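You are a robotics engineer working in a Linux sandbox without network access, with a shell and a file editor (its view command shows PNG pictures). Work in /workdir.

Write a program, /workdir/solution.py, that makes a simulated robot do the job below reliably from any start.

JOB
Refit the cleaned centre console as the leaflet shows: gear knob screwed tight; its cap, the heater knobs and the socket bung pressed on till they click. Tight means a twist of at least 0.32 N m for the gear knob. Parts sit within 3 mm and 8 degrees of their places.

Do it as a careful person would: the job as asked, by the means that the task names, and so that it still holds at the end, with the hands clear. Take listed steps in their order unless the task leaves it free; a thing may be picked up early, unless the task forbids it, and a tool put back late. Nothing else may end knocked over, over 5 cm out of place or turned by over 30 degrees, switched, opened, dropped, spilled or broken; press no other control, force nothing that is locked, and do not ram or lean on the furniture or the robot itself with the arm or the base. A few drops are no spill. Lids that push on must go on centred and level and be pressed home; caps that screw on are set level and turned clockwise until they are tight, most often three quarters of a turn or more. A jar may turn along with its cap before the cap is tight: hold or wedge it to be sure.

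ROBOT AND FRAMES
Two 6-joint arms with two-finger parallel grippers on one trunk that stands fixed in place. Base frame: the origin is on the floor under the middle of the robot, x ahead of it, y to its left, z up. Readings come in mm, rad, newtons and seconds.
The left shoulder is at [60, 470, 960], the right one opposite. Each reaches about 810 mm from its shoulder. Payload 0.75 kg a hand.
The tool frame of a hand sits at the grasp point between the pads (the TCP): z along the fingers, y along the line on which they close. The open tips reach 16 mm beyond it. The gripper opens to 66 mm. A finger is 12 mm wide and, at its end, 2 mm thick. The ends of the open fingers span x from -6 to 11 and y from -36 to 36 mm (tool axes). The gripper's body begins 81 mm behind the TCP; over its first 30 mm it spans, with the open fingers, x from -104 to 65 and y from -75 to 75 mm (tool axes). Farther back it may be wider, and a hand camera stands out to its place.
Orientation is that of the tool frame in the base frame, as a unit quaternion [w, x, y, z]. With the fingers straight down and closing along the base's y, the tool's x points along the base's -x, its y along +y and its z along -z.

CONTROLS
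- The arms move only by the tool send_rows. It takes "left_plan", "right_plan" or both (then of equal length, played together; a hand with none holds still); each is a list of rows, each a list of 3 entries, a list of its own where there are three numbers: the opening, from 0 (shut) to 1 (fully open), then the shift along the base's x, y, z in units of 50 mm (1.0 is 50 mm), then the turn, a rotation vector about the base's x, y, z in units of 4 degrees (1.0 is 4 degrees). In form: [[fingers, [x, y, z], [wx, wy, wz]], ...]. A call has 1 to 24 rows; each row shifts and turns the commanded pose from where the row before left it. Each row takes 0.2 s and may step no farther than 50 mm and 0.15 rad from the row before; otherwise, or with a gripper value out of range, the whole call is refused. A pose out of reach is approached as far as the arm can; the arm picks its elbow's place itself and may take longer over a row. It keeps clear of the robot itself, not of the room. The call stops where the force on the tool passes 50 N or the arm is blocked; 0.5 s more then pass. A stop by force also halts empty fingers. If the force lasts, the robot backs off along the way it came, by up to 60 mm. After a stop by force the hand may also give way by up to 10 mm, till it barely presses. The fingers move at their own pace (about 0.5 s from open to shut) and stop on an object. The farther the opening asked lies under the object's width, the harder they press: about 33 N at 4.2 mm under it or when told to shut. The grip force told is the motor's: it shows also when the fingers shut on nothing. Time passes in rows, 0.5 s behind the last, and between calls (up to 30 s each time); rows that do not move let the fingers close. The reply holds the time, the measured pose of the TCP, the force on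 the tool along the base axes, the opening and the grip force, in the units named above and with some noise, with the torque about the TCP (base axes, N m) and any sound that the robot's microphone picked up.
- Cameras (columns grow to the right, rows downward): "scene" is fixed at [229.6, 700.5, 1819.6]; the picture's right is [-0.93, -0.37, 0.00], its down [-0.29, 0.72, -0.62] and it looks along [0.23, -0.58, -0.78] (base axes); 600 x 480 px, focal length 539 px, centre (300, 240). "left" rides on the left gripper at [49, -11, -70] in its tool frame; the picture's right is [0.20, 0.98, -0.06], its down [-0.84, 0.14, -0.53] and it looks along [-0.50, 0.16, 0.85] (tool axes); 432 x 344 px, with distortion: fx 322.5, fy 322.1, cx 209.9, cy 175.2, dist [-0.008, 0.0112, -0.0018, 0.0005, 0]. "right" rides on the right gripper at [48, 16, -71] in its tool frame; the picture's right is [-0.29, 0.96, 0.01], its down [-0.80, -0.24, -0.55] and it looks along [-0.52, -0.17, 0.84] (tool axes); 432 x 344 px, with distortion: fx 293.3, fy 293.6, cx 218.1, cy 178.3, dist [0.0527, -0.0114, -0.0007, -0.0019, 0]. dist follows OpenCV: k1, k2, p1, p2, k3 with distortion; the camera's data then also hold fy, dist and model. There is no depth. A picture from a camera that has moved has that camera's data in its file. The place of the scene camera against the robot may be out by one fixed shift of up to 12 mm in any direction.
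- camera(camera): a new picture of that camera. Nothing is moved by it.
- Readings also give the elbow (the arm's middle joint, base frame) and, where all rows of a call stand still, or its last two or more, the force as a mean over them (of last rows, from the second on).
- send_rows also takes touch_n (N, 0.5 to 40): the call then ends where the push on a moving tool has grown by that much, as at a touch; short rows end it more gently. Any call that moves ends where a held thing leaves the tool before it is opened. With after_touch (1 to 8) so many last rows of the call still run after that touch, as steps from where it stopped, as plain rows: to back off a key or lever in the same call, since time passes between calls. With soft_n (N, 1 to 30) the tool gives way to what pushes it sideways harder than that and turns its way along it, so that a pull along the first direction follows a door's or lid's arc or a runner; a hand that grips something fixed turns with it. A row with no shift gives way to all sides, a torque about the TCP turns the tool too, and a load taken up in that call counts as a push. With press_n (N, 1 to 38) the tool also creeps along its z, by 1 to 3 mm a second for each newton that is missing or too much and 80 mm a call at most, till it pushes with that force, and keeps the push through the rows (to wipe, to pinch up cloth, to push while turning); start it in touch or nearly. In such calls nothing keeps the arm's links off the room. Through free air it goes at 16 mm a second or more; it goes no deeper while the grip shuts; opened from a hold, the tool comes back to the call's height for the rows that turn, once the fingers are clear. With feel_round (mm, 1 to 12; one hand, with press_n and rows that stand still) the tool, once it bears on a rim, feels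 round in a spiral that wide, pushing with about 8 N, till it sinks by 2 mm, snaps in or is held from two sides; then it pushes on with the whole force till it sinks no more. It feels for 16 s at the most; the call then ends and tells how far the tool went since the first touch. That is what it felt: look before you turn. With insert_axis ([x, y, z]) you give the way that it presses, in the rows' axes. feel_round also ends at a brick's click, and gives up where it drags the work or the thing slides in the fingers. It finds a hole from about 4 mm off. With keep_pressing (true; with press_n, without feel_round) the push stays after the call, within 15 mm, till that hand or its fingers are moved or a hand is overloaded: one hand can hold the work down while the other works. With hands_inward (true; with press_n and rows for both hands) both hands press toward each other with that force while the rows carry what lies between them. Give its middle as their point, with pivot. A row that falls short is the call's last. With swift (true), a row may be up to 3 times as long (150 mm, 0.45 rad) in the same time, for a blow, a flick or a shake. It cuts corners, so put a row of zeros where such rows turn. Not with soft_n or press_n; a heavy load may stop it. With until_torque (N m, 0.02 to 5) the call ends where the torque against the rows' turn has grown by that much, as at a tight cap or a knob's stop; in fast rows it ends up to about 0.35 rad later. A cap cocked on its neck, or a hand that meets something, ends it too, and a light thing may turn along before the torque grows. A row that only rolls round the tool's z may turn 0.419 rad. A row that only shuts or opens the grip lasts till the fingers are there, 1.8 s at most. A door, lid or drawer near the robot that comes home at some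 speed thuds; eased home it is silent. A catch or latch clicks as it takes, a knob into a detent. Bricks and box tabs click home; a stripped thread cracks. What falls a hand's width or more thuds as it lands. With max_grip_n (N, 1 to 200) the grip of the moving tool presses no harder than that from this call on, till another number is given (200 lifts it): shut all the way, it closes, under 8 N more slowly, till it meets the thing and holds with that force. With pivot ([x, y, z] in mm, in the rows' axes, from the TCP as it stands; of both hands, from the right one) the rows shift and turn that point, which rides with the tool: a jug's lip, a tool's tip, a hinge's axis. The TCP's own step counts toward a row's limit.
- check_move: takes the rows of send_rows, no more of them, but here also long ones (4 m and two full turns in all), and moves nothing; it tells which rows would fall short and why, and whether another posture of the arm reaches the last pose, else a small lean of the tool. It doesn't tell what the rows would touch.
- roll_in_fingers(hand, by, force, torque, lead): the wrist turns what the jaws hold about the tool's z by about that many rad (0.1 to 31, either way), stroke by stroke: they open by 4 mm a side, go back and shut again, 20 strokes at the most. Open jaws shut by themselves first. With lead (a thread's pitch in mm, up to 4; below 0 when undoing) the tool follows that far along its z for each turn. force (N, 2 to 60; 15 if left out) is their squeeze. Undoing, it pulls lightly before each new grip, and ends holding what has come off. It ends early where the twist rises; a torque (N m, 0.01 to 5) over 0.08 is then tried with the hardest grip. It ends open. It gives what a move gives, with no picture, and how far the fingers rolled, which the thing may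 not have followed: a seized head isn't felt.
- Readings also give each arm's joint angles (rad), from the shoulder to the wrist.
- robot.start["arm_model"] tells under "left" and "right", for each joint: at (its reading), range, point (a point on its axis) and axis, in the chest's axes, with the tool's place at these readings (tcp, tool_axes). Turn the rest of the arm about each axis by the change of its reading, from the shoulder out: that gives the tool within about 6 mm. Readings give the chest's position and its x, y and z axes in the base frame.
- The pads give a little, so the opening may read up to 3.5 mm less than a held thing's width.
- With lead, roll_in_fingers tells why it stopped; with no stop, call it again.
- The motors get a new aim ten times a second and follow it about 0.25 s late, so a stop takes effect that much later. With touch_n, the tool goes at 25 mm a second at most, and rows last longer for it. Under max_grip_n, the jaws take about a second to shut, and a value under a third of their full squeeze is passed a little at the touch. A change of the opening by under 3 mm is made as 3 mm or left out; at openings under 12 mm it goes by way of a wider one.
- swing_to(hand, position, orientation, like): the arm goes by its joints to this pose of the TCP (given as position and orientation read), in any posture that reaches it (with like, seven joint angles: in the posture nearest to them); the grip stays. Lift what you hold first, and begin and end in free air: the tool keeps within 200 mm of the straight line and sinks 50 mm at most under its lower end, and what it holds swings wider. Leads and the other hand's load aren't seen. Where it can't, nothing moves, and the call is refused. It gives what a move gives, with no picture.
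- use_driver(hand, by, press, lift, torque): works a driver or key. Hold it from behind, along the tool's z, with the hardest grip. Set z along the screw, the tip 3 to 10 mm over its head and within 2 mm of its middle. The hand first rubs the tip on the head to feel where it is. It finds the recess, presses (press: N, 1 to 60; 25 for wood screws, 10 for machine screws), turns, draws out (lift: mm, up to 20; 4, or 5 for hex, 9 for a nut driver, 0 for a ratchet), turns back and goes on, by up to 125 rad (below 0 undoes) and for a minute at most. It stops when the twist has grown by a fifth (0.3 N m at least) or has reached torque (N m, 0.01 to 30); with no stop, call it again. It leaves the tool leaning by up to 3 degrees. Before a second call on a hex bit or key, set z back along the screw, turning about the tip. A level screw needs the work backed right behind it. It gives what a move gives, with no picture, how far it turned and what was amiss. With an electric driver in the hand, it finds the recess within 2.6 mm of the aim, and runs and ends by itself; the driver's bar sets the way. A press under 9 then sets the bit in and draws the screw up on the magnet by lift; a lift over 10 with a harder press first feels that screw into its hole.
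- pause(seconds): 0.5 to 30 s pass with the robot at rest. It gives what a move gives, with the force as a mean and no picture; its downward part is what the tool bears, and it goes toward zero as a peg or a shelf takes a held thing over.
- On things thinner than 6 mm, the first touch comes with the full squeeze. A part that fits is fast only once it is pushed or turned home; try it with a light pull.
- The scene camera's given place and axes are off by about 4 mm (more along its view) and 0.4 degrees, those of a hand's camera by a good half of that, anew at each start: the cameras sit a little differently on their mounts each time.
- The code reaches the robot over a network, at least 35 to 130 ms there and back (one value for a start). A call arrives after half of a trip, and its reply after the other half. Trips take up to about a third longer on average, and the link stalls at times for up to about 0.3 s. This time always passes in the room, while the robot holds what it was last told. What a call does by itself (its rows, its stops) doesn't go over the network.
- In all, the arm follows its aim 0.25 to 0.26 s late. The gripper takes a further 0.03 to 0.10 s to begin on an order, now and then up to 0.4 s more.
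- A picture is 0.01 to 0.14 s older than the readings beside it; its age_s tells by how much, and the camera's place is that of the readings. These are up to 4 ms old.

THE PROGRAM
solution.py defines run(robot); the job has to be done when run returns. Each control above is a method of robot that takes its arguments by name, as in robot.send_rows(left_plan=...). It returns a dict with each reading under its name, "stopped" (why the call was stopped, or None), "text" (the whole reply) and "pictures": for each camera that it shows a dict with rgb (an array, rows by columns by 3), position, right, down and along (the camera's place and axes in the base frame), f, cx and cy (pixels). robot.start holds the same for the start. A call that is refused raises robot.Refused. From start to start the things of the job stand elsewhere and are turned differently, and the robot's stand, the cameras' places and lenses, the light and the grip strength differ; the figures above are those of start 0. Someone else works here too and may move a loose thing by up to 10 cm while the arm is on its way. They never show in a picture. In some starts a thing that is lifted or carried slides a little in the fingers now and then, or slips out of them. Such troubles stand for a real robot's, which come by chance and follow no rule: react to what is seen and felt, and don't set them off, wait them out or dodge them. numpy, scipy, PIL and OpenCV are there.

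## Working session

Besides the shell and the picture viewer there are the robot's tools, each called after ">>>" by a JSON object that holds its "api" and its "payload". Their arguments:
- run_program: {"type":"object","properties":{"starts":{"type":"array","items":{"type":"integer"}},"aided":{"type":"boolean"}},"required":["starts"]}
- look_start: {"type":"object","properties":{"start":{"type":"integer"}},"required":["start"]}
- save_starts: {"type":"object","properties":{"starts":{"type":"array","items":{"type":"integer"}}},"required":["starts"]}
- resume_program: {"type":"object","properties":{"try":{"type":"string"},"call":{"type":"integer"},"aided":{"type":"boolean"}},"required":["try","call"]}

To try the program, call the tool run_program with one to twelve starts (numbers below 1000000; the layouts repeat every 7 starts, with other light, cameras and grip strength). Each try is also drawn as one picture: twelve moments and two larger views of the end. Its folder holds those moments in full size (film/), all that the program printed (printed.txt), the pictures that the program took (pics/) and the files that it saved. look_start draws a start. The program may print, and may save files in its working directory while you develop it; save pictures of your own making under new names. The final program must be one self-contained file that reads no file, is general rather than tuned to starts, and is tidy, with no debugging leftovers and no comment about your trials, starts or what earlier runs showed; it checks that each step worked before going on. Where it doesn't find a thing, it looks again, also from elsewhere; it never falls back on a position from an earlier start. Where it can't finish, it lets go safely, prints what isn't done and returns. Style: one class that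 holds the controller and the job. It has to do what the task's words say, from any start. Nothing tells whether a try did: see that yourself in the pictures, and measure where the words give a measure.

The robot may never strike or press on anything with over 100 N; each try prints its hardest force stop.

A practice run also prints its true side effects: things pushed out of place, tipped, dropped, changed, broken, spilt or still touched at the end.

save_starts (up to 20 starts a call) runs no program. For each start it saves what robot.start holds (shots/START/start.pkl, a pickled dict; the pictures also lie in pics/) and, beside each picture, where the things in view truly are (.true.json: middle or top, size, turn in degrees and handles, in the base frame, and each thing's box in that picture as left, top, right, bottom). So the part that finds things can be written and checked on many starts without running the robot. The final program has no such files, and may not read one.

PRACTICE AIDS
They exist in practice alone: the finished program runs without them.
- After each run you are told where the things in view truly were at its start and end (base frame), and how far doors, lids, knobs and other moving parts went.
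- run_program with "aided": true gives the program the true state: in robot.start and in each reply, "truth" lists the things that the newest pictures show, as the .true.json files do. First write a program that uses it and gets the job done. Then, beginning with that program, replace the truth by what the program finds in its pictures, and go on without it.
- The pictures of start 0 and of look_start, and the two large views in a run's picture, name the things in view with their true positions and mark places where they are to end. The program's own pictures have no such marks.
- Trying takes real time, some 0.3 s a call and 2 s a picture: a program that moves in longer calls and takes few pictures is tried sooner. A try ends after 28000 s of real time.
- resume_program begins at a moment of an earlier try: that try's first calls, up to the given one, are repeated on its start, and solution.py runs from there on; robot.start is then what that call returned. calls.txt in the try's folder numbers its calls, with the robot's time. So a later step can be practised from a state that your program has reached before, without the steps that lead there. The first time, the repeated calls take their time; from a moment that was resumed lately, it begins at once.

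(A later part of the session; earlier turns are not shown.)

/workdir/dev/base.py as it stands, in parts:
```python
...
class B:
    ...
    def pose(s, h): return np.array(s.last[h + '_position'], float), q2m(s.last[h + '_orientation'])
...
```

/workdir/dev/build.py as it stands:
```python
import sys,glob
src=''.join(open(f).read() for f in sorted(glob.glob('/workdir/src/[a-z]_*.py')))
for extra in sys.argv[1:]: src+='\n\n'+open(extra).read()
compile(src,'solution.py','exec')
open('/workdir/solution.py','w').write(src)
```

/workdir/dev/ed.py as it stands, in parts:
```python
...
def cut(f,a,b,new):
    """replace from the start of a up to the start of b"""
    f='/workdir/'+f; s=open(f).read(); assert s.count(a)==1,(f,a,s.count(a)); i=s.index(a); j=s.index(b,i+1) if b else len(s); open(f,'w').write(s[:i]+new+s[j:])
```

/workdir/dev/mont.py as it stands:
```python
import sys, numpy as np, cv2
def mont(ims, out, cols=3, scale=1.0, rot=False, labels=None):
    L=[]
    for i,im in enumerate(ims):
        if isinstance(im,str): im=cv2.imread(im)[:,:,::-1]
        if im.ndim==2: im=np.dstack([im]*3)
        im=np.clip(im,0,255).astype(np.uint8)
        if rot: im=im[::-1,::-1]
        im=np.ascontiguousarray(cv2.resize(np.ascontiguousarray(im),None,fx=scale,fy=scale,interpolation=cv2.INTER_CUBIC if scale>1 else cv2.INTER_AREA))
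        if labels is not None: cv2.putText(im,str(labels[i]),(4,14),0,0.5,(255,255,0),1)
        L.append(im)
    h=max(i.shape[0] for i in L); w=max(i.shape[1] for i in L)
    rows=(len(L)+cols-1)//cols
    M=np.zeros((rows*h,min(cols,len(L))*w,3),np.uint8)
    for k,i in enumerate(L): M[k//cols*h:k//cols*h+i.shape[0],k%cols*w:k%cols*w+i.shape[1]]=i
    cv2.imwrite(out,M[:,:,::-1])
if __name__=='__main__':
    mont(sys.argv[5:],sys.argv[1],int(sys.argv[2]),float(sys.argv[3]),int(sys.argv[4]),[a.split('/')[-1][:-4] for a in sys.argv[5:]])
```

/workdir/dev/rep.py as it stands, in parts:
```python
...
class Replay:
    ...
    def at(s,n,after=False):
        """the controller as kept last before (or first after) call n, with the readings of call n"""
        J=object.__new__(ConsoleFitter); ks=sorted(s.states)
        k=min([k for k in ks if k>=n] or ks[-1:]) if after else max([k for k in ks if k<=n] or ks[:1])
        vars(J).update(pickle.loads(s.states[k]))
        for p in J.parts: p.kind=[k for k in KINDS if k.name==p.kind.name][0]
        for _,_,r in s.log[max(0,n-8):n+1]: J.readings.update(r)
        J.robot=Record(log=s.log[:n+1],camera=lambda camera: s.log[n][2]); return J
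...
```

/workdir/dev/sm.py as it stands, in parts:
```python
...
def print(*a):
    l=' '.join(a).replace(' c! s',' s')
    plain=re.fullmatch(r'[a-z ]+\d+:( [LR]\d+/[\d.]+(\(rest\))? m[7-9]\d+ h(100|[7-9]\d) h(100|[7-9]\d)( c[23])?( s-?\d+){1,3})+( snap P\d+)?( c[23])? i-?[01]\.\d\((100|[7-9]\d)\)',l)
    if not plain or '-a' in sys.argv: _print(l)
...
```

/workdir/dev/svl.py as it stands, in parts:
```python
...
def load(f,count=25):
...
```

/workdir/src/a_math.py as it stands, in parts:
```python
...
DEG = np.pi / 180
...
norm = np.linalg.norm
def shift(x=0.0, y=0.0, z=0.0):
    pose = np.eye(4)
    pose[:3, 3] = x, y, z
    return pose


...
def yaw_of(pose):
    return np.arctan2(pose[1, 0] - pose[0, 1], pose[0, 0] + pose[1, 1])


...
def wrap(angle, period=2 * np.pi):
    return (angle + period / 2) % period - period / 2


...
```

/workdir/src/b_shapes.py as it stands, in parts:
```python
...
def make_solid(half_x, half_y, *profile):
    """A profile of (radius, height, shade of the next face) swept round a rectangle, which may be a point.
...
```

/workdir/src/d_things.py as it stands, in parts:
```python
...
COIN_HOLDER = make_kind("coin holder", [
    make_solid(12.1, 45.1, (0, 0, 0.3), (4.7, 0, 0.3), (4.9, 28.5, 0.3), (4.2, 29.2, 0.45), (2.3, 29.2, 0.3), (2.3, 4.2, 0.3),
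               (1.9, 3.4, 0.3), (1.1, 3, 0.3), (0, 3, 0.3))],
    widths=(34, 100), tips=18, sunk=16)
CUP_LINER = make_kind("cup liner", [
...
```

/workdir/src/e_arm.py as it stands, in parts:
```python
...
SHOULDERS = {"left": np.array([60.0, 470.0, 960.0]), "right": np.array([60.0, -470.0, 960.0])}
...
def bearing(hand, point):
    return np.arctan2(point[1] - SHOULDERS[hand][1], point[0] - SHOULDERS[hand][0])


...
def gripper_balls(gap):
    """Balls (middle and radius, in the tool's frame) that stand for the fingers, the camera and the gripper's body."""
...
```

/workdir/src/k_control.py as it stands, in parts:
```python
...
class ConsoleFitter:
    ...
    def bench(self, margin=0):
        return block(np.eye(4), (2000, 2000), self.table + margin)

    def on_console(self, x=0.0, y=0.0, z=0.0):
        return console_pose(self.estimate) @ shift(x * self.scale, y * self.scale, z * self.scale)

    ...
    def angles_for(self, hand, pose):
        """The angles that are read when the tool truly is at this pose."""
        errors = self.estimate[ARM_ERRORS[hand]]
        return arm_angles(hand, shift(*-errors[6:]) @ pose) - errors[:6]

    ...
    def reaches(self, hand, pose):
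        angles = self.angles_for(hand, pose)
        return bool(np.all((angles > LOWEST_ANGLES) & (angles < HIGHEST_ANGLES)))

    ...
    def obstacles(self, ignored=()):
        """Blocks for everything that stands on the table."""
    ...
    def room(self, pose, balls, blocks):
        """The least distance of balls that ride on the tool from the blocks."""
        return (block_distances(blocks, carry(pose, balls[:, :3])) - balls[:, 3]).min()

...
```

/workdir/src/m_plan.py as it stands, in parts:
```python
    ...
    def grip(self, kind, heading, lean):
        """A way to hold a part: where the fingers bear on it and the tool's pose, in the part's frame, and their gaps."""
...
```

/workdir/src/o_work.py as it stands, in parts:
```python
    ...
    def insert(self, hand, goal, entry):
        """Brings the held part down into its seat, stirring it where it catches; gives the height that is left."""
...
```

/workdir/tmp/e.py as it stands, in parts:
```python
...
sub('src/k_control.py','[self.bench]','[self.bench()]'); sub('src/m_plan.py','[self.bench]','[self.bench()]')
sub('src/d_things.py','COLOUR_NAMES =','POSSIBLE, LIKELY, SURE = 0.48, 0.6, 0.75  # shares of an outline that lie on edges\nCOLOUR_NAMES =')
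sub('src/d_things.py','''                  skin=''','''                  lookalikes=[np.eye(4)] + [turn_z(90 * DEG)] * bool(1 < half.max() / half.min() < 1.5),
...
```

```bash
cd /workdir; cat dev/ed.py dev/rep.py dev/svl.py dev/sm.py tmp/id.py; nproc; free -g
```

```text
def sub(f,a,b):
    f='/workdir/'+f; s=open(f).read(); assert s.count(a)==1,(f,a,s.count(a)); open(f,'w').write(s.replace(a,b))
def cut(f,a,b,new):
    """replace from the start of a up to the start of b"""
    f='/workdir/'+f; s=open(f).read(); assert s.count(a)==1,(f,a,s.count(a)); i=s.index(a); j=s.index(b,i+1) if b else len(s); open(f,'w').write(s[:i]+new+s[j:])
"""helpers to go through a recorded try offline"""
import sys,pickle,time,glob
sys.path[:0]=['/workdir','/workdir/dev']
from solution import *
import solution as S
from mont import mont
from lib import draw, gn
class Replay:
    def __init__(s,folder):
        s.folder=folder; s.log=pickle.load(open(f'/workdir/runs/{folder}/log.pkl','rb')); s.states=pickle.load(open(f'/workdir/runs/{folder}/states.pkl','rb'))
        s.trace=open(f'/workdir/runs/{folder}/trace.txt').read().split('\n')
    def at(s,n,after=False):
        """the controller as kept last before (or first after) call n, with the readings of call n"""
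        J=object.__new__(ConsoleFitter); ks=sorted(s.states)
        k=min([k for k in ks if k>=n] or ks[-1:]) if after else max([k for k in ks if k<=n] or ks[:1])
        vars(J).update(pickle.loads(s.states[k]))
        for p in J.parts: p.kind=[k for k in KINDS if k.name==p.kind.name][0]
        for _,_,r in s.log[max(0,n-8):n+1]: J.readings.update(r)
        J.robot=Record(log=s.log[:n+1],camera=lambda camera: s.log[n][2]); return J
    def view(s,n,after=False):
        J=s.at(n,after); return J,J.look(s.log[n][1]['camera'])
class Player:
    def __init__(s,log,n): s.all=log; s.log=log[:n+1]
    def __getattr__(s,name):
        def call(**kw):
            e=s.all[len(s.log)]; assert e[0]==name,(len(s.log),e[0],name); s.log.append(e); return e[2]
        return call
def steps(f,a,b,h,name=None):
    R=f if isinstance(f,Replay) else Replay(f); J=R.at(a)
    for n in range(a,b+1):
        k,kw,r=R.log[n]; J.readings.update(r)
        if k=='camera':
            print(n,'cam',[(np.round(t['centre'],1).tolist(),t['tilt']) for t in r.get('truth',[]) if t['name']==name]); continue
        p=kw.get(h+'_plan')
        if p: print(n,len(p),'%.0f'%(66*p[-1][0]),np.sum([x[1] for x in p],0)*50,carry(J.tool(h),[3,0,12]),np.round(r[h+'_force']),r[h+'_finger_gap'],r.get('heard',''))
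def joints(R,a,b,h):
    """command less reading less sag, in mrad, for each call from a kept state on"""
    J=R.at(a); C=J.arms[h].command.copy(); last=J.angles(h)
    for n in range(a+1,b+1):
        k,kw,r=R.log[n]; J.readings.update(r); p=kw.get(h+'_plan')
        if not p: continue
        for x in p: C[:3,3]+=np.array(x[1])*50; C[:3,:3]=Rotation.from_rotvec(np.array(x[2])*4*DEG).as_matrix()@C[:3,:3]
        q=J.angles(h); print(n,len(p),'dq',np.round((q-last)*1000).astype(int),'err',np.round((arm_angles(h,C)-q+joint_give(q,ARM_WEIGHTS))*1000).astype(int),carry(J.tool(h),[3,0,3]).round(1),np.round(r[h+'_force']).astype(int),r[h+'_finger_gap']); last=q
import sys; sys.path.insert(0,'/workdir/dev')
from rep import *
NAMES={'gear gaiter':'gaiter','gaiter collar':'collar'}
def load(f,count=25):
    st,cams,T=pickle.load(open(f'/workdir/tmp/sv_{f}.pkl','rb')); J=object.__new__(ConsoleFitter); vars(J).update(pickle.loads(st))
    for p in J.parts: p.kind=[k for k in KINDS if k.name==p.kind.name][0]; p.lost=True; p.colour=None
    J.ground=np.empty((0,3)); views=[]
    for e in cams[:count]:
        J.readings.update(e[2]); J.robot=Record(log=[e],camera=lambda camera:e[2]); J.look_at=lambda hand,*a,**k:J.look(hand)
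        views.append(J.scan(e[1]['camera'],None))
    c=[t for t in T if t['name']=='centre console'][0]; W=J.on_console()@inverse(shift(*c['centre'][:2],c['foot_top_z'][0]+45*c['size'][0]/400)@turn_z(c['yaw']*DEG))
    truth=[(t['name'],'switch' if 'switch' in t['name'] else NAMES.get(t['name'],t['name']),W@shift(*t['centre'][:2],t['foot_top_z'][0])@turn_z(t['yaw']*DEG)) for t in T if 'foot_top_z' in t]
    return J,views,[t for t in truth if t[1] in [k.name for k in KINDS]]
def cases(want,tags='mhis'):
    for f in sorted(glob.glob('/workdir/tmp/cs_*.pkl')):
        for c in pickle.load(open(f,'rb')):
            if want in c['name'] and c['tag'] in tags:
                c=Record(**c); J=object.__new__(ConsoleFitter); vars(J).update(pickle.loads(c.state))
                for p in J.parts: p.kind=[k for k in KINDS if k.name==p.kind.name][0]
                J.readings.update(c.rep); J.robot=Record(log=[(0,0,c.rep)]*(c.n+1),camera=lambda camera,c=c:c.rep)
                c.J,c.part,c.view=J,J.parts[c.idx],J.look(c.hand); a=J.arms[c.hand]; kind=c.part.kind
                if c.tag=='h':
                    turn=adjoint(inverse(a.hold)@inverse(a.grip.pose)@a.grip.contact); c.exp,c.cov=inverse(J.mount(c.hand))@a.hold,turn@spread(1,.5,1,.5,1.5,1)@turn.T
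                elif c.tag=='i': c.exp,c.cov=inverse(c.view.pose)@J.on_console(*c.part.seat),spread(1.5,1.5,1.5,.7,.7,1.5)
                else: c.exp,c.cov=inverse(c.view.pose)@c.part.pose,spread(8,8,1,.4,.4,6) if c.tag=='m' else spread(2.5,2.5,2,.4,.4,0)
                c.cov=doubt_of(kind,c.cov); c.outline=part_outline(kind,J.scale,c.tag=='i'); c.state=None
                yield c
def crop(v,f,size=300):
    u=project(v,carry(f.pose,f.edges[:,:3])); c=(u.max(0)+u.min(0))/2; z=min(size/((u.max(0)-u.min(0)).max()+24),5)
    im=np.pad(draw(v,[(f.pose,f.edges,f.on_edge)],z,.6),((size,size),(size,size),(0,0))); c=(c*z).astype(int)+size//2
    return im[c[1]:c[1]+size,c[0]:c[0]+size]
"""one line per part from a trace"""
import sys,re
_print=print
def print(*a):
    l=' '.join(a).replace(' c! s',' s')
    plain=re.fullmatch(r'[a-z ]+\d+:( [LR]\d+/[\d.]+(\(rest\))? m[7-9]\d+ h(100|[7-9]\d) h(100|[7-9]\d)( c[23])?( s-?\d+){1,3})+( snap P\d+)?( c[23])? i-?[01]\.\d\((100|[7-9]\d)\)',l)
    if not plain or '-a' in sys.argv: _print(l)
for f in [a for a in sys.argv[1:] if a!='-a']:
    print('==',f); line=''
    for l in open(f'/workdir/runs/{f}/trace.txt'):
        w=l.split()
        if not w: continue
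        sup=[float(x) for x in re.findall(r'(?<= )[01]\.\d\d(?= )',l.split('seen')[0])] or [0]
        tilt=re.search(r'tilt (\d+)',l); tilt='/t'+tilt[1] if tilt and int(tilt[1])>3 else ''
        if w[0]=='survey': line+=' '+l.strip()
        if w[0]=='PART': print(line); line=' '.join(w[1:-2])+':'
        if w[0]=='route': line+=' %s%s/%s%s'%(w[2][0].upper(),w[4],w[6],'' if float(w[8]) else '(rest)')
        if w[0]=='measure' and 'screw' not in line: line+=' m%02d'%(100*max(sup))+('!'+w[1] if w[2]!='True' else '')+tilt
        if w[0]=='measure' and 'screw' in line and w[2]!='True': line+=' m!'+w[1]
        if w[0]=='hold':
            v=[float(x) for x in l.split('[')[1].split(']')[0].split()]; big=max(map(abs,v))
            line+=' h%02d'%(100*max(sup))+('~%.0f'%big if big>2 else '')+('!'+w[1] if w[2]!='True' else '')+tilt
        if w[0]=='console':
            v=[float(x) for x in l.split('[')[1].split(']')[0].split()]; d=sum(x*x for x in v)**.5
            line+=(' c!' if w[2]!='True' else ' c%.0f'%d if d>1.5 else '')
        if w[0]=='creep' and w[2]!='True': line+=' creep!'+w[1]
        if w[0]=='sink': line+=' s%.0f'%float(w[4])
        if w[0]=='press': line+=' P'+l.split()[-1].strip('.]')
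        if w[0]=='inspect': line+=' i%s(%02d)'%(w[2],100*max(sup))+('@'+w[1] if float(w[2])>2.5 else '')+tilt
        if w[0]=='SEARCH': line+=' SEARCH'+w[1]
        if w[0]=='screw': line+=' screw'+w[1]+' '
        if w[0]=='turn': line+='.'
        if w[0]=='NOTE': line+=' '+' '.join(w[1:])
        if w[0]=='!': line+=' snap' if l.strip().endswith('None snap') else ' <'+' '.join(w[1:])[:90].replace('stopped in row','').replace(' hand)',')')+'>'
    print(line)
import sys,resource; sys.path.insert(0,'dev')
from svl import *
for f in sys.argv[1:] or [g[7:-4] for g in sorted(glob.glob('tmp/sv_*.pkl'))]:
    J,views,T=load(f,31); S.TRACE.clear(); t=time.time(); J.scan=lambda h,p,d:(print("close",p.round(),end=" "),views[0])[1]; J.identify(views); t=time.time()-t; bad=[]
    for p in J.parts:
        c=[(norm(x[2][:2,3]-p.pose[:2,3]),abs(wrap(yaw_of(x[2])-yaw_of(p.pose),np.pi))/DEG*(not p.kind.round)) for x in T if x[1]==p.kind.name]
        if p.lost or c and (min(c)[0]>7 or min(c)[1]>5): bad.append((p.name,p.lost,np.round(min(c or [0]))))
    print(f,'%.0fs'%t,resource.getrusage(0).ru_maxrss//1000,bad,' | '.join(l.split()[2][:3]+' '+' '.join(x[2:] for x in l.split() if x[:2]=='0.') for l in S.TRACE if 'cand' in l),[int(np.angle(tint(p.colour))/DEG) for p in J.parts[:6] if not p.lost]); del views
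2
               total        used        free      shared  buff/cache   available
Mem:               3           0           3           0           0           3
Swap:              0           0           0
```

```bash
cd /workdir; python - <<'E'
import sys; sys.path.insert(0,'dev')
from ed import *
cut('src/d_things.py','    make_solid(12.1, 45.1','    widths=(34, 100)','''    make_solid(11.1, 43.5, (0, 0, 0.3), (3.4, 0, 0.3), (5.8, 3.2, 0.3), (5.8, 28.3, 0.3), (5.1, 29, 0.45), (3.4, 29, 0.3),
               (3.4, 4.2, 0.3), (3, 3.4, 0.3), (2.2, 3, 0.3), (0, 3, 0.3))],
''')
E
python dev/build.py dev/dbg.py; python tmp/id.py
```

```text
020_start0 21s 282 [] swi 95 95 94 91 91 90 75 | soc 83 45 | hea 93 90 55 | coi 80 62 | cup 85 83 47 | gai 89 73 | col 92 61 | gea 86 39 | kno 80 75 [51, -15, 4, 138, 35, -149]
023_start1 26s 349 [] swi 92 90 90 89 84 83 73 | soc 80 48 | hea 91 87 50 | coi 78 57 | cup 86 83 40 | gai 87 72 | col 84 64 | gea 87 42 | kno 82 75 [54, 25, -1, 129, -150, -44]
023_start3 21s 349 [] swi 92 89 88 86 85 84 70 | soc 78 49 | hea 92 88 54 | coi 76 60 | cup 82 79 42 | gai 83 72 | col 88 61 | gea 88 49 | kno 81 78 [39, 129, -5, -123, -151, 60]
close [ 499. -312.  743.] close [ 513. -435.  743.] 023_start4 19s 349 [] swi 88 87 81 81 80 79 75 | soc 77 47 | hea 89 84 50 | coi 88 69 | cup 73 71 46 | gai 78 68 | col 81 58 | gea 84 39 | kno 80 79 [26, -141, 54, -114, 5, 134]
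023_start6 22s 349 [] swi 96 92 92 90 89 81 69 | soc 82 53 | hea 90 89 52 | coi 83 63 | cup 83 78 44 | gai 84 73 | col 85 59 | gea 83 49 | kno 85 63 [20, 49, -8, -149, 124, -146]
023_start7 22s 363 [] swi 95 93 93 90 84 83 73 | soc 88 47 | hea 93 89 47 | coi 81 58 | cup 86 84 40 | gai 86 73 | col 92 59 | gea 81 40 | kno 81 73 [-119, -141, 56, 30, 135, 4]
close [ 541. -540.  741.] 025_start2 23s 366 [] swi 94 94 91 88 88 85 71 | soc 88 44 | hea 93 93 48 | coi 82 64 | cup 79 70 37 | gai 78 65 | col 90 62 | gea 83 36 | kno 78 68 [56, -106, 6, 30, -141, 134]
close [361. 190. 749.] close [640. 223. 750.] 025_start5 23s 366 [] swi 88 87 87 83 80 75 67 | soc 74 47 | hea 79 78 51 | coi 77 62 | cup 85 85 45 | gai 81 67 | col 85 62 | gea 83 43 | kno 84 69 [59, -2, 123, -131, 35, -144]
025_start8 20s 366 [] swi 90 88 87 86 86 84 73 | soc 87 49 | hea 93 93 57 | coi 82 61 | cup 89 86 45 | gai 87 75 | col 89 60 | gea 89 47 | kno 78 76 [0, -143, -46, 133, 24, 51]
```

```bash
cd /workdir; cat > tmp/a.py <<'E'
import sys; sys.path.insert(0,'dev')
from rep import *
R=Replay('025_start4'); J=R.at(380)
for a in J.arms.values():
    if hasattr(a,'lead'): del a.lead
print(J.on_console()[:3,3],J.scale)
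for p in J.parts: print(p.name,p.fitted,p.pose[:3,3].round())
print(np.array(J.fixtures).round(1))
b=[p for p in J.parts if p.name=='socket bung'][0]
blocks=J.obstacles([b])+[J.bench()]
for hand in J.arms:
  print(hand,norm((b.pose[:3,3]-SHOULDERS[hand])[:2]))
  for lean in range(0,61,8):
    out=[]
    for n in range(24):
        g=J.grip(b.kind,2*np.pi*n/24,lean*DEG); first=b.pose@g.pose; poses=[shift(z=4)@first,first@shift(z=-20),first@shift(z=-45)]
        if all(J.reaches(hand,p) for p in poses): out.append('%d:%.0f/%.0f'%(wrap(n*15*DEG+yaw_of(b.pose))/DEG,min(J.room(p,gripper_balls(g.loose),blocks[len(J.fixtures):]) for p in poses),min(J.room(p,gripper_balls(g.loose),J.fixtures) for p in poses)))
    print(lean,*out)
E
python tmp/a.py; ls runs/025_start4 runs/025_start4/film | head -30
```

```text
[526.01  -9.33 786.51] 0.9687899115747305
green switch True [586.  90. 773.]
blue switch True [546.  97. 773.]
red switch True [506. 105. 773.]
yellow switch True [559. -57. 773.]
white switch True [519. -49. 773.]
orange switch True [479. -42. 773.]
socket bung False [753. 220. 743.]
heater knob False [589. 265. 743.]
heater knob False [682. 164. 743.]
cup liner False [ 513. -436.  742.]
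cup liner False [ 499. -311.  742.]
coin holder False [ 627. -432.  742.]
gaiter False [ 594. -308.  743.]
collar False [650. 396. 743.]
gear knob False [ 693. -279.  743.]
knob cap False [ 683. -360.  743.]
[[ 842.7  -65.4   -1.2  222.    30.     0.   762.6]
 [ 854.7  -60.6   -1.2  222.    30.     0.   784.1]
 [ 866.7  -55.9   -1.2  222.    30.     0.   805.5]
 [ 878.6  -51.1   -1.2  222.    30.     0.   826.9]
 [ 890.6  -46.4   -1.2  222.    30.     0.   848.4]
 [ 902.6  -41.6   -1.2  222.    30.     0.   869.8]
 [ 914.5  -36.9   -1.2  222.    30.     0.   891.2]
 [ 926.5  -32.1   -1.2  222.    30.     0.   912.6]
 [ 938.5  -27.4   -1.2  222.    30.     0.   934.1]
 [ 950.5  -22.6   -1.2  222.    30.     0.   955.5]
 [ 962.4  -17.9   -1.2  222.    30.     0.   976.9]
 [ 974.4  -13.1   -1.2  222.    30.     0.   998.4]
 [ 986.4   -8.4   -1.2  222.    30.     0.  1019.8]]
left 736.2397092846205
0
8
16
24
32
40
48
56
right 977.6666956981677
0
8
16
24
32
40
48
56
runs/025_start4:
calls.txt
film
film.png
log.pkl
o0081m.jpg
o0093h.jpg
o0096h.jpg
o0115m.jpg
o0131h.jpg
o0134h.jpg
o0150i.jpg
o0152m.jpg
o0162h.jpg
o0165h.jpg
o0181i.jpg
o0183m.jpg
o0192h.jpg
o0195h.jpg
o0209i.jpg
o0211m.jpg
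o0221h.jpg
o0224h.jpg
o0246m.jpg
o0255h.jpg
o0258h.jpg
o0277i.jpg
o0280m.jpg
o0292h.jpg
o0295h.jpg
```

```bash
cd /workdir; cat > tmp/a.py <<'E'
import sys,json; sys.path.insert(0,'dev')
from rep import *
R=Replay('025_start4')
print(json.dumps(R.log[0][2]['arm_model']['left'])[:1500])
for n in (0,60,379):
  print(n,[(t['name'],t['centre']) for t in R.log[n][2].get('truth',[]) if 'bung' in t['name'] or 'console' in t['name']])
J=R.at(380); print(J.estimate[:9]/([DEG]*6+[1]*3))
for s in range(20):
    fs=glob.glob(f'shots/{s}/pics/*.true.json'); T={}
    for f in fs:
        d=json.load(open(f)); d=d if isinstance(d,list) else d.get('things',d)
        for t in d:
            if 'centre' in t: T[(t['name'],round(t['centre'][0]))]=t
    far=sorted([(round(min(norm((np.array(t['centre'])-sh)[:2]) for sh in SHOULDERS.values())),t['name'],np.round(t['centre']).astype(int).tolist()) for t in T.values() if 'leaflet' not in t['name'] and 'table' not in t['name']])[::-1][:3]
    print(s,far)
E
python tmp/a.py
```

```text
{"at": [0.87336, 0.11641, 0.0, 1.33675, -0.00035, 1.7099, 0.86882], "range": [[-3.05433, 3.05433], [-1.81514, 1.22173], [0.0, 0.0], [0.03491, 3.10669], [-3.05433, 3.05433], [-1.8326, 2.19911], [-3.05433, 3.05433]], "point": [[60.0, 470.0, -48.0], [60.0, 470.0, 0.0], [60.0, 470.0, 0.0], [120.4, 398.0, 291.1], [247.9, 245.7, 314.5], [311.7, 169.6, 326.3], [310.3, 171.3, 221.5]], "axis": [[0.0, 0.0, -1.0], [0.7665, 0.6423, 0.0], [0.0, 0.0, 0.0], [0.7665, 0.6423, 0.0], [-0.6378, 0.7612, -0.1174], [0.7665, 0.6423, 0.0004], [0.0135, -0.0167, 0.9998]], "slides": [false, false, false, false, false, false, false], "tcp": [309.1, 172.9, 126.6], "tool_axes": [[-0.9999, 0.0035, 0.0128], [0.0037, 0.9999, 0.0166], [-0.0127, 0.0167, -0.9998]]}
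0 [('centre console', [521.0, -13.0, 800.0])]
60 [('centre console', [521.0, -13.0, 800.0])]
379 [('centre console', [521.0, -13.0, 800.0])]
[ 0.9   0.1  -0.61 -1.93  0.02  0.25 -1.05  2.31  0.02]
0 [(702, 'gaiter collar', [746, 319, 747]), (683, 'gear knob', [731, -341, 766]), (646, 'knob cap', [705, -502, 749])]
1 [(696, 'gear knob', [723, -258, 753]), (666, 'knob cap', [722, -393, 738]), (561, 'centre console', [504, -127, 789])]
2 [(703, 'gear knob', [743, -304, 765]), (665, 'centre console', [584, -61, 803]), (645, 'gaiter collar', [681, 296, 746])]
3 [(713, 'gaiter collar', [740, 256, 740]), (668, 'knob cap', [726, -423, 742]), (584, 'orange switch', [513, 101, 748])]
4 [(691, 'heater knob', [678, 161, 752]), (653, 'gear knob', [686, -283, 765]), (649, 'centre console', [521, -13, 800])]
5 [(681, 'knob cap', [733, -366, 755]), (631, 'gear knob', [665, -291, 770]), (627, 'centre console', [497, -20, 805])]
6 [(689, 'knob cap', [744, -391, 737]), (652, 'gear knob', [675, -252, 752]), (646, 'centre console', [533, -30, 785])]
7 [(702, 'gaiter collar', [746, 319, 747]), (683, 'gear knob', [731, -341, 766]), (646, 'knob cap', [705, -502, 749])]
8 [(696, 'gear knob', [723, -258, 753]), (666, 'knob cap', [722, -393, 738]), (561, 'centre console', [504, -127, 789])]
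9 [(703, 'gear knob', [743, -304, 765]), (665, 'centre console', [584, -61, 803]), (645, 'gaiter collar', [681, 296, 746])]
10 [(713, 'gaiter collar', [740, 256, 740]), (668, 'knob cap', [726, -423, 742]), (585, 'orange switch', [513, 100, 748])]
11 [(691, 'heater knob', [678, 161, 752]), (653, 'gear knob', [686, -283, 765]), (649, 'centre console', [521, -13, 800])]
12 [(681, 'knob cap', [733, -366, 755]), (631, 'gear knob', [665, -291, 770]), (627, 'centre console', [497, -20, 805])]
13 [(689, 'knob cap', [744, -391, 737]), (652, 'gear knob', [675, -252, 752]), (646, 'centre console', [533, -30, 785])]
14 [(702, 'gaiter collar', [746, 319, 747]), (683, 'gear knob', [731, -341, 766]), (646, 'knob cap', [705, -502, 749])]
15 [(696, 'gear knob', [723, -258, 753]), (666, 'knob cap', [722, -393, 738]), (561, 'centre console', [504, -127, 789])]
16 [(703, 'gear knob', [743, -304, 765]), (665, 'centre console', [584, -61, 803]), (645, 'gaiter collar', [681, 296, 746])]
17 [(713, 'gaiter collar', [740, 256, 740]), (668, 'knob cap', [726, -423, 742]), (585, 'orange switch', [513, 100, 748])]
18 [(691, 'heater knob', [678, 161, 752]), (653, 'gear knob', [686, -283, 765]), (649, 'centre console', [521, -13, 800])]
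19 [(681, 'knob cap', [733, -366, 755]), (631, 'gear knob', [665, -291, 770]), (627, 'centre console', [497, -20, 805])]
```

View /workdir/runs/025_start4/film.png

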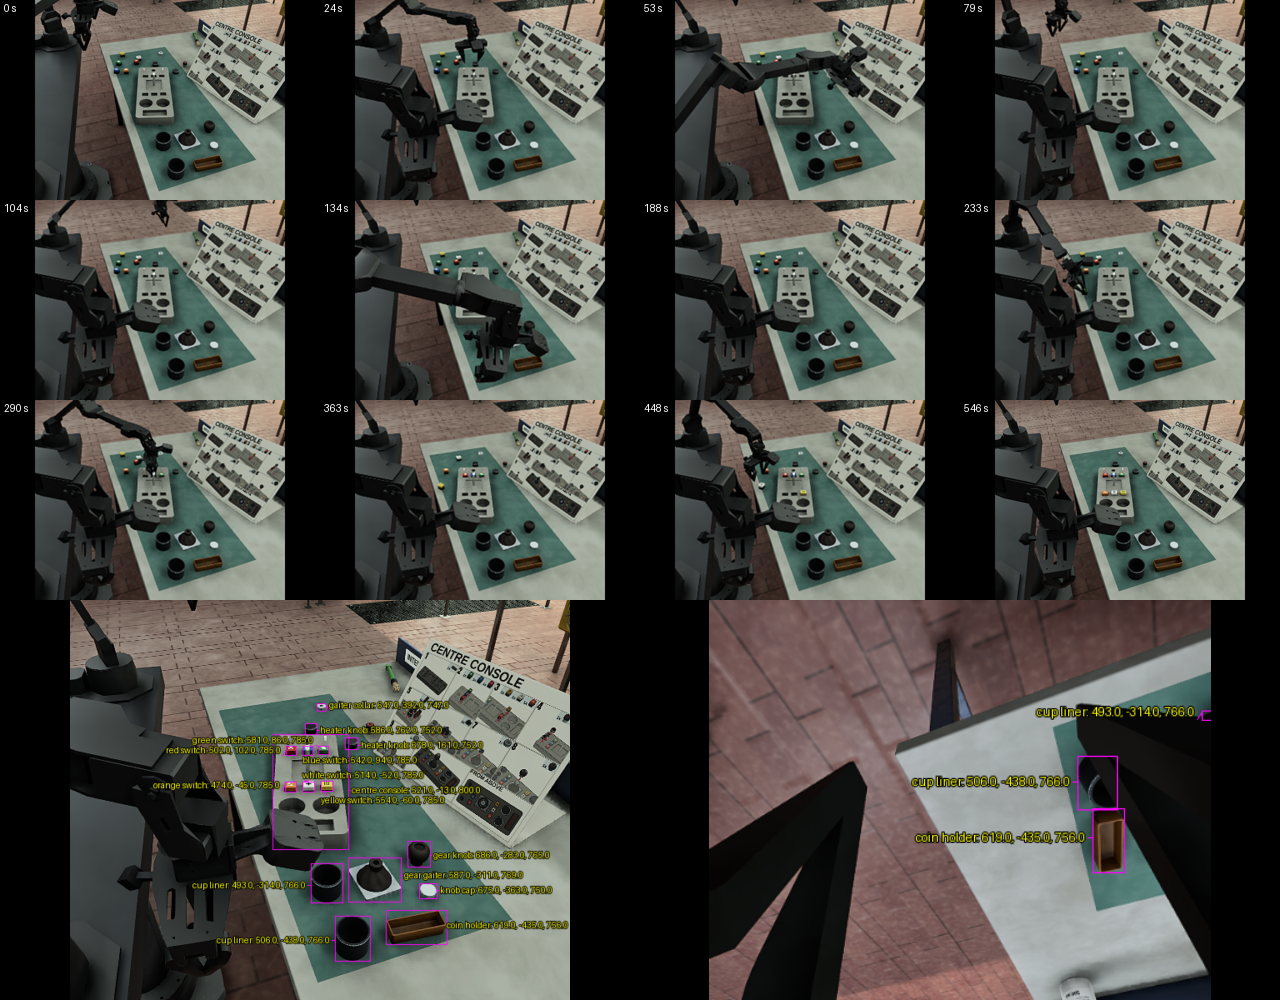

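```bash
cd /workdir; cat > tmp/a.py <<'E'
import sys; sys.path.insert(0,'dev')
from rep import *
np.set_printoptions(precision=3)
R=Replay('025_start4'); J=R.at(380)
b=[p for p in J.parts if p.name=='socket bung'][0]
for lean in range(36,73,4):
    g=J.grip(b.kind,bearing('left',b.pose[:3,3])-yaw_of(b.pose),lean*DEG); first=b.pose@g.pose
    print(lean,J.angles_for('left',first),J.angles_for('left',first@shift(z=-45)),J.room(first,gripper_balls(g.loose),[J.bench()]),J.room(first,gripper_balls(g.loose),J.obstacles([b])))
# extremes of joint readings over all logs
lo=np.full(7,9.);hi=-lo
for f in sorted(glob.glob('runs/02[35]*/log.pkl')):
    L=pickle.load(open(f,'rb'))
    for _,_,r in L:
        for h in ('left','right'):
            if h+'_joint angles' in r: q=np.array(r[h+'_joint angles']); lo=np.minimum(lo,q); hi=np.maximum(hi,q)
print(lo,hi)
E
python tmp/a.py; grep -n "reach\|elbow" dev/x*.py | head -20
```

```text
36 [-0.365  1.405  0.208  0.036  0.909 -0.008] [-0.365  1.115  0.672  0.036  0.735 -0.009] 17.103321907494205 31.149479437328395
40 [-0.365  1.362  0.326  0.036  0.764 -0.009] [-0.365  1.047  0.847  0.037  0.558 -0.01 ] 17.097821671754787 26.016025259902115
44 [-0.365  1.244  0.6    0.038  0.539 -0.01 ] [-0.365  1.004  0.976  0.039  0.403 -0.012] 17.092634595677623 21.60902580221468
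48 [-0.365  1.194  0.739  0.04   0.38  -0.012] [-0.365  0.977  1.078  0.043  0.258 -0.016] 17.08778595017577 18.25408858332638
52 [-0.365  1.166  0.837  0.044  0.239 -0.017] [-0.365  0.962  1.161  0.056  0.12  -0.028] 17.083299357362762 16.496154726019576
56 [-0.365  1.151  0.912  0.058  0.109 -0.03 ] [-0.366  0.957  1.227  2.934  0.012 -2.906] 17.07919667546787 16.468126091766578
60 [-0.365  1.147  0.969  2.959  0.013 -2.931] [-0.366  0.962  1.28   3.153  0.139 -3.126] 10.958906454854855 15.327318214232942
64 [-0.365  1.151  1.012  3.152  0.129 -3.124] [-0.366  0.974  1.321  3.163  0.261 -3.135] 3.9338123208905245 9.436693233918874
68 [-0.365  1.162  1.041  3.162  0.24  -3.134] [-0.366  0.994  1.349  3.166  0.38  -3.139] -3.075553917899356 -1.3145290432528327
72 [-0.365  1.181  1.058  3.166  0.345 -3.138] [-0.366  1.021  1.366  3.168  0.493 -3.141] -10.035043333778503 -12.119932140820538
[-0.862 -0.508  0.     0.396 -1.321  0.084 -2.325] [1.337 1.208 0.    2.433 1.018 1.976 2.293]
dev/x1.py:12:                if J.reaches(h, T): break
dev/x4.py:13:    ok = [a for a in range(-90, 91, 5) if J.reaches(h, orbit(T0, a))]; print('range', ok[0], ok[-1], h0)
dev/x4.py:21:        ok = [a for a in range(-90, 91, 5) if J.reaches(h, at(a))]
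```

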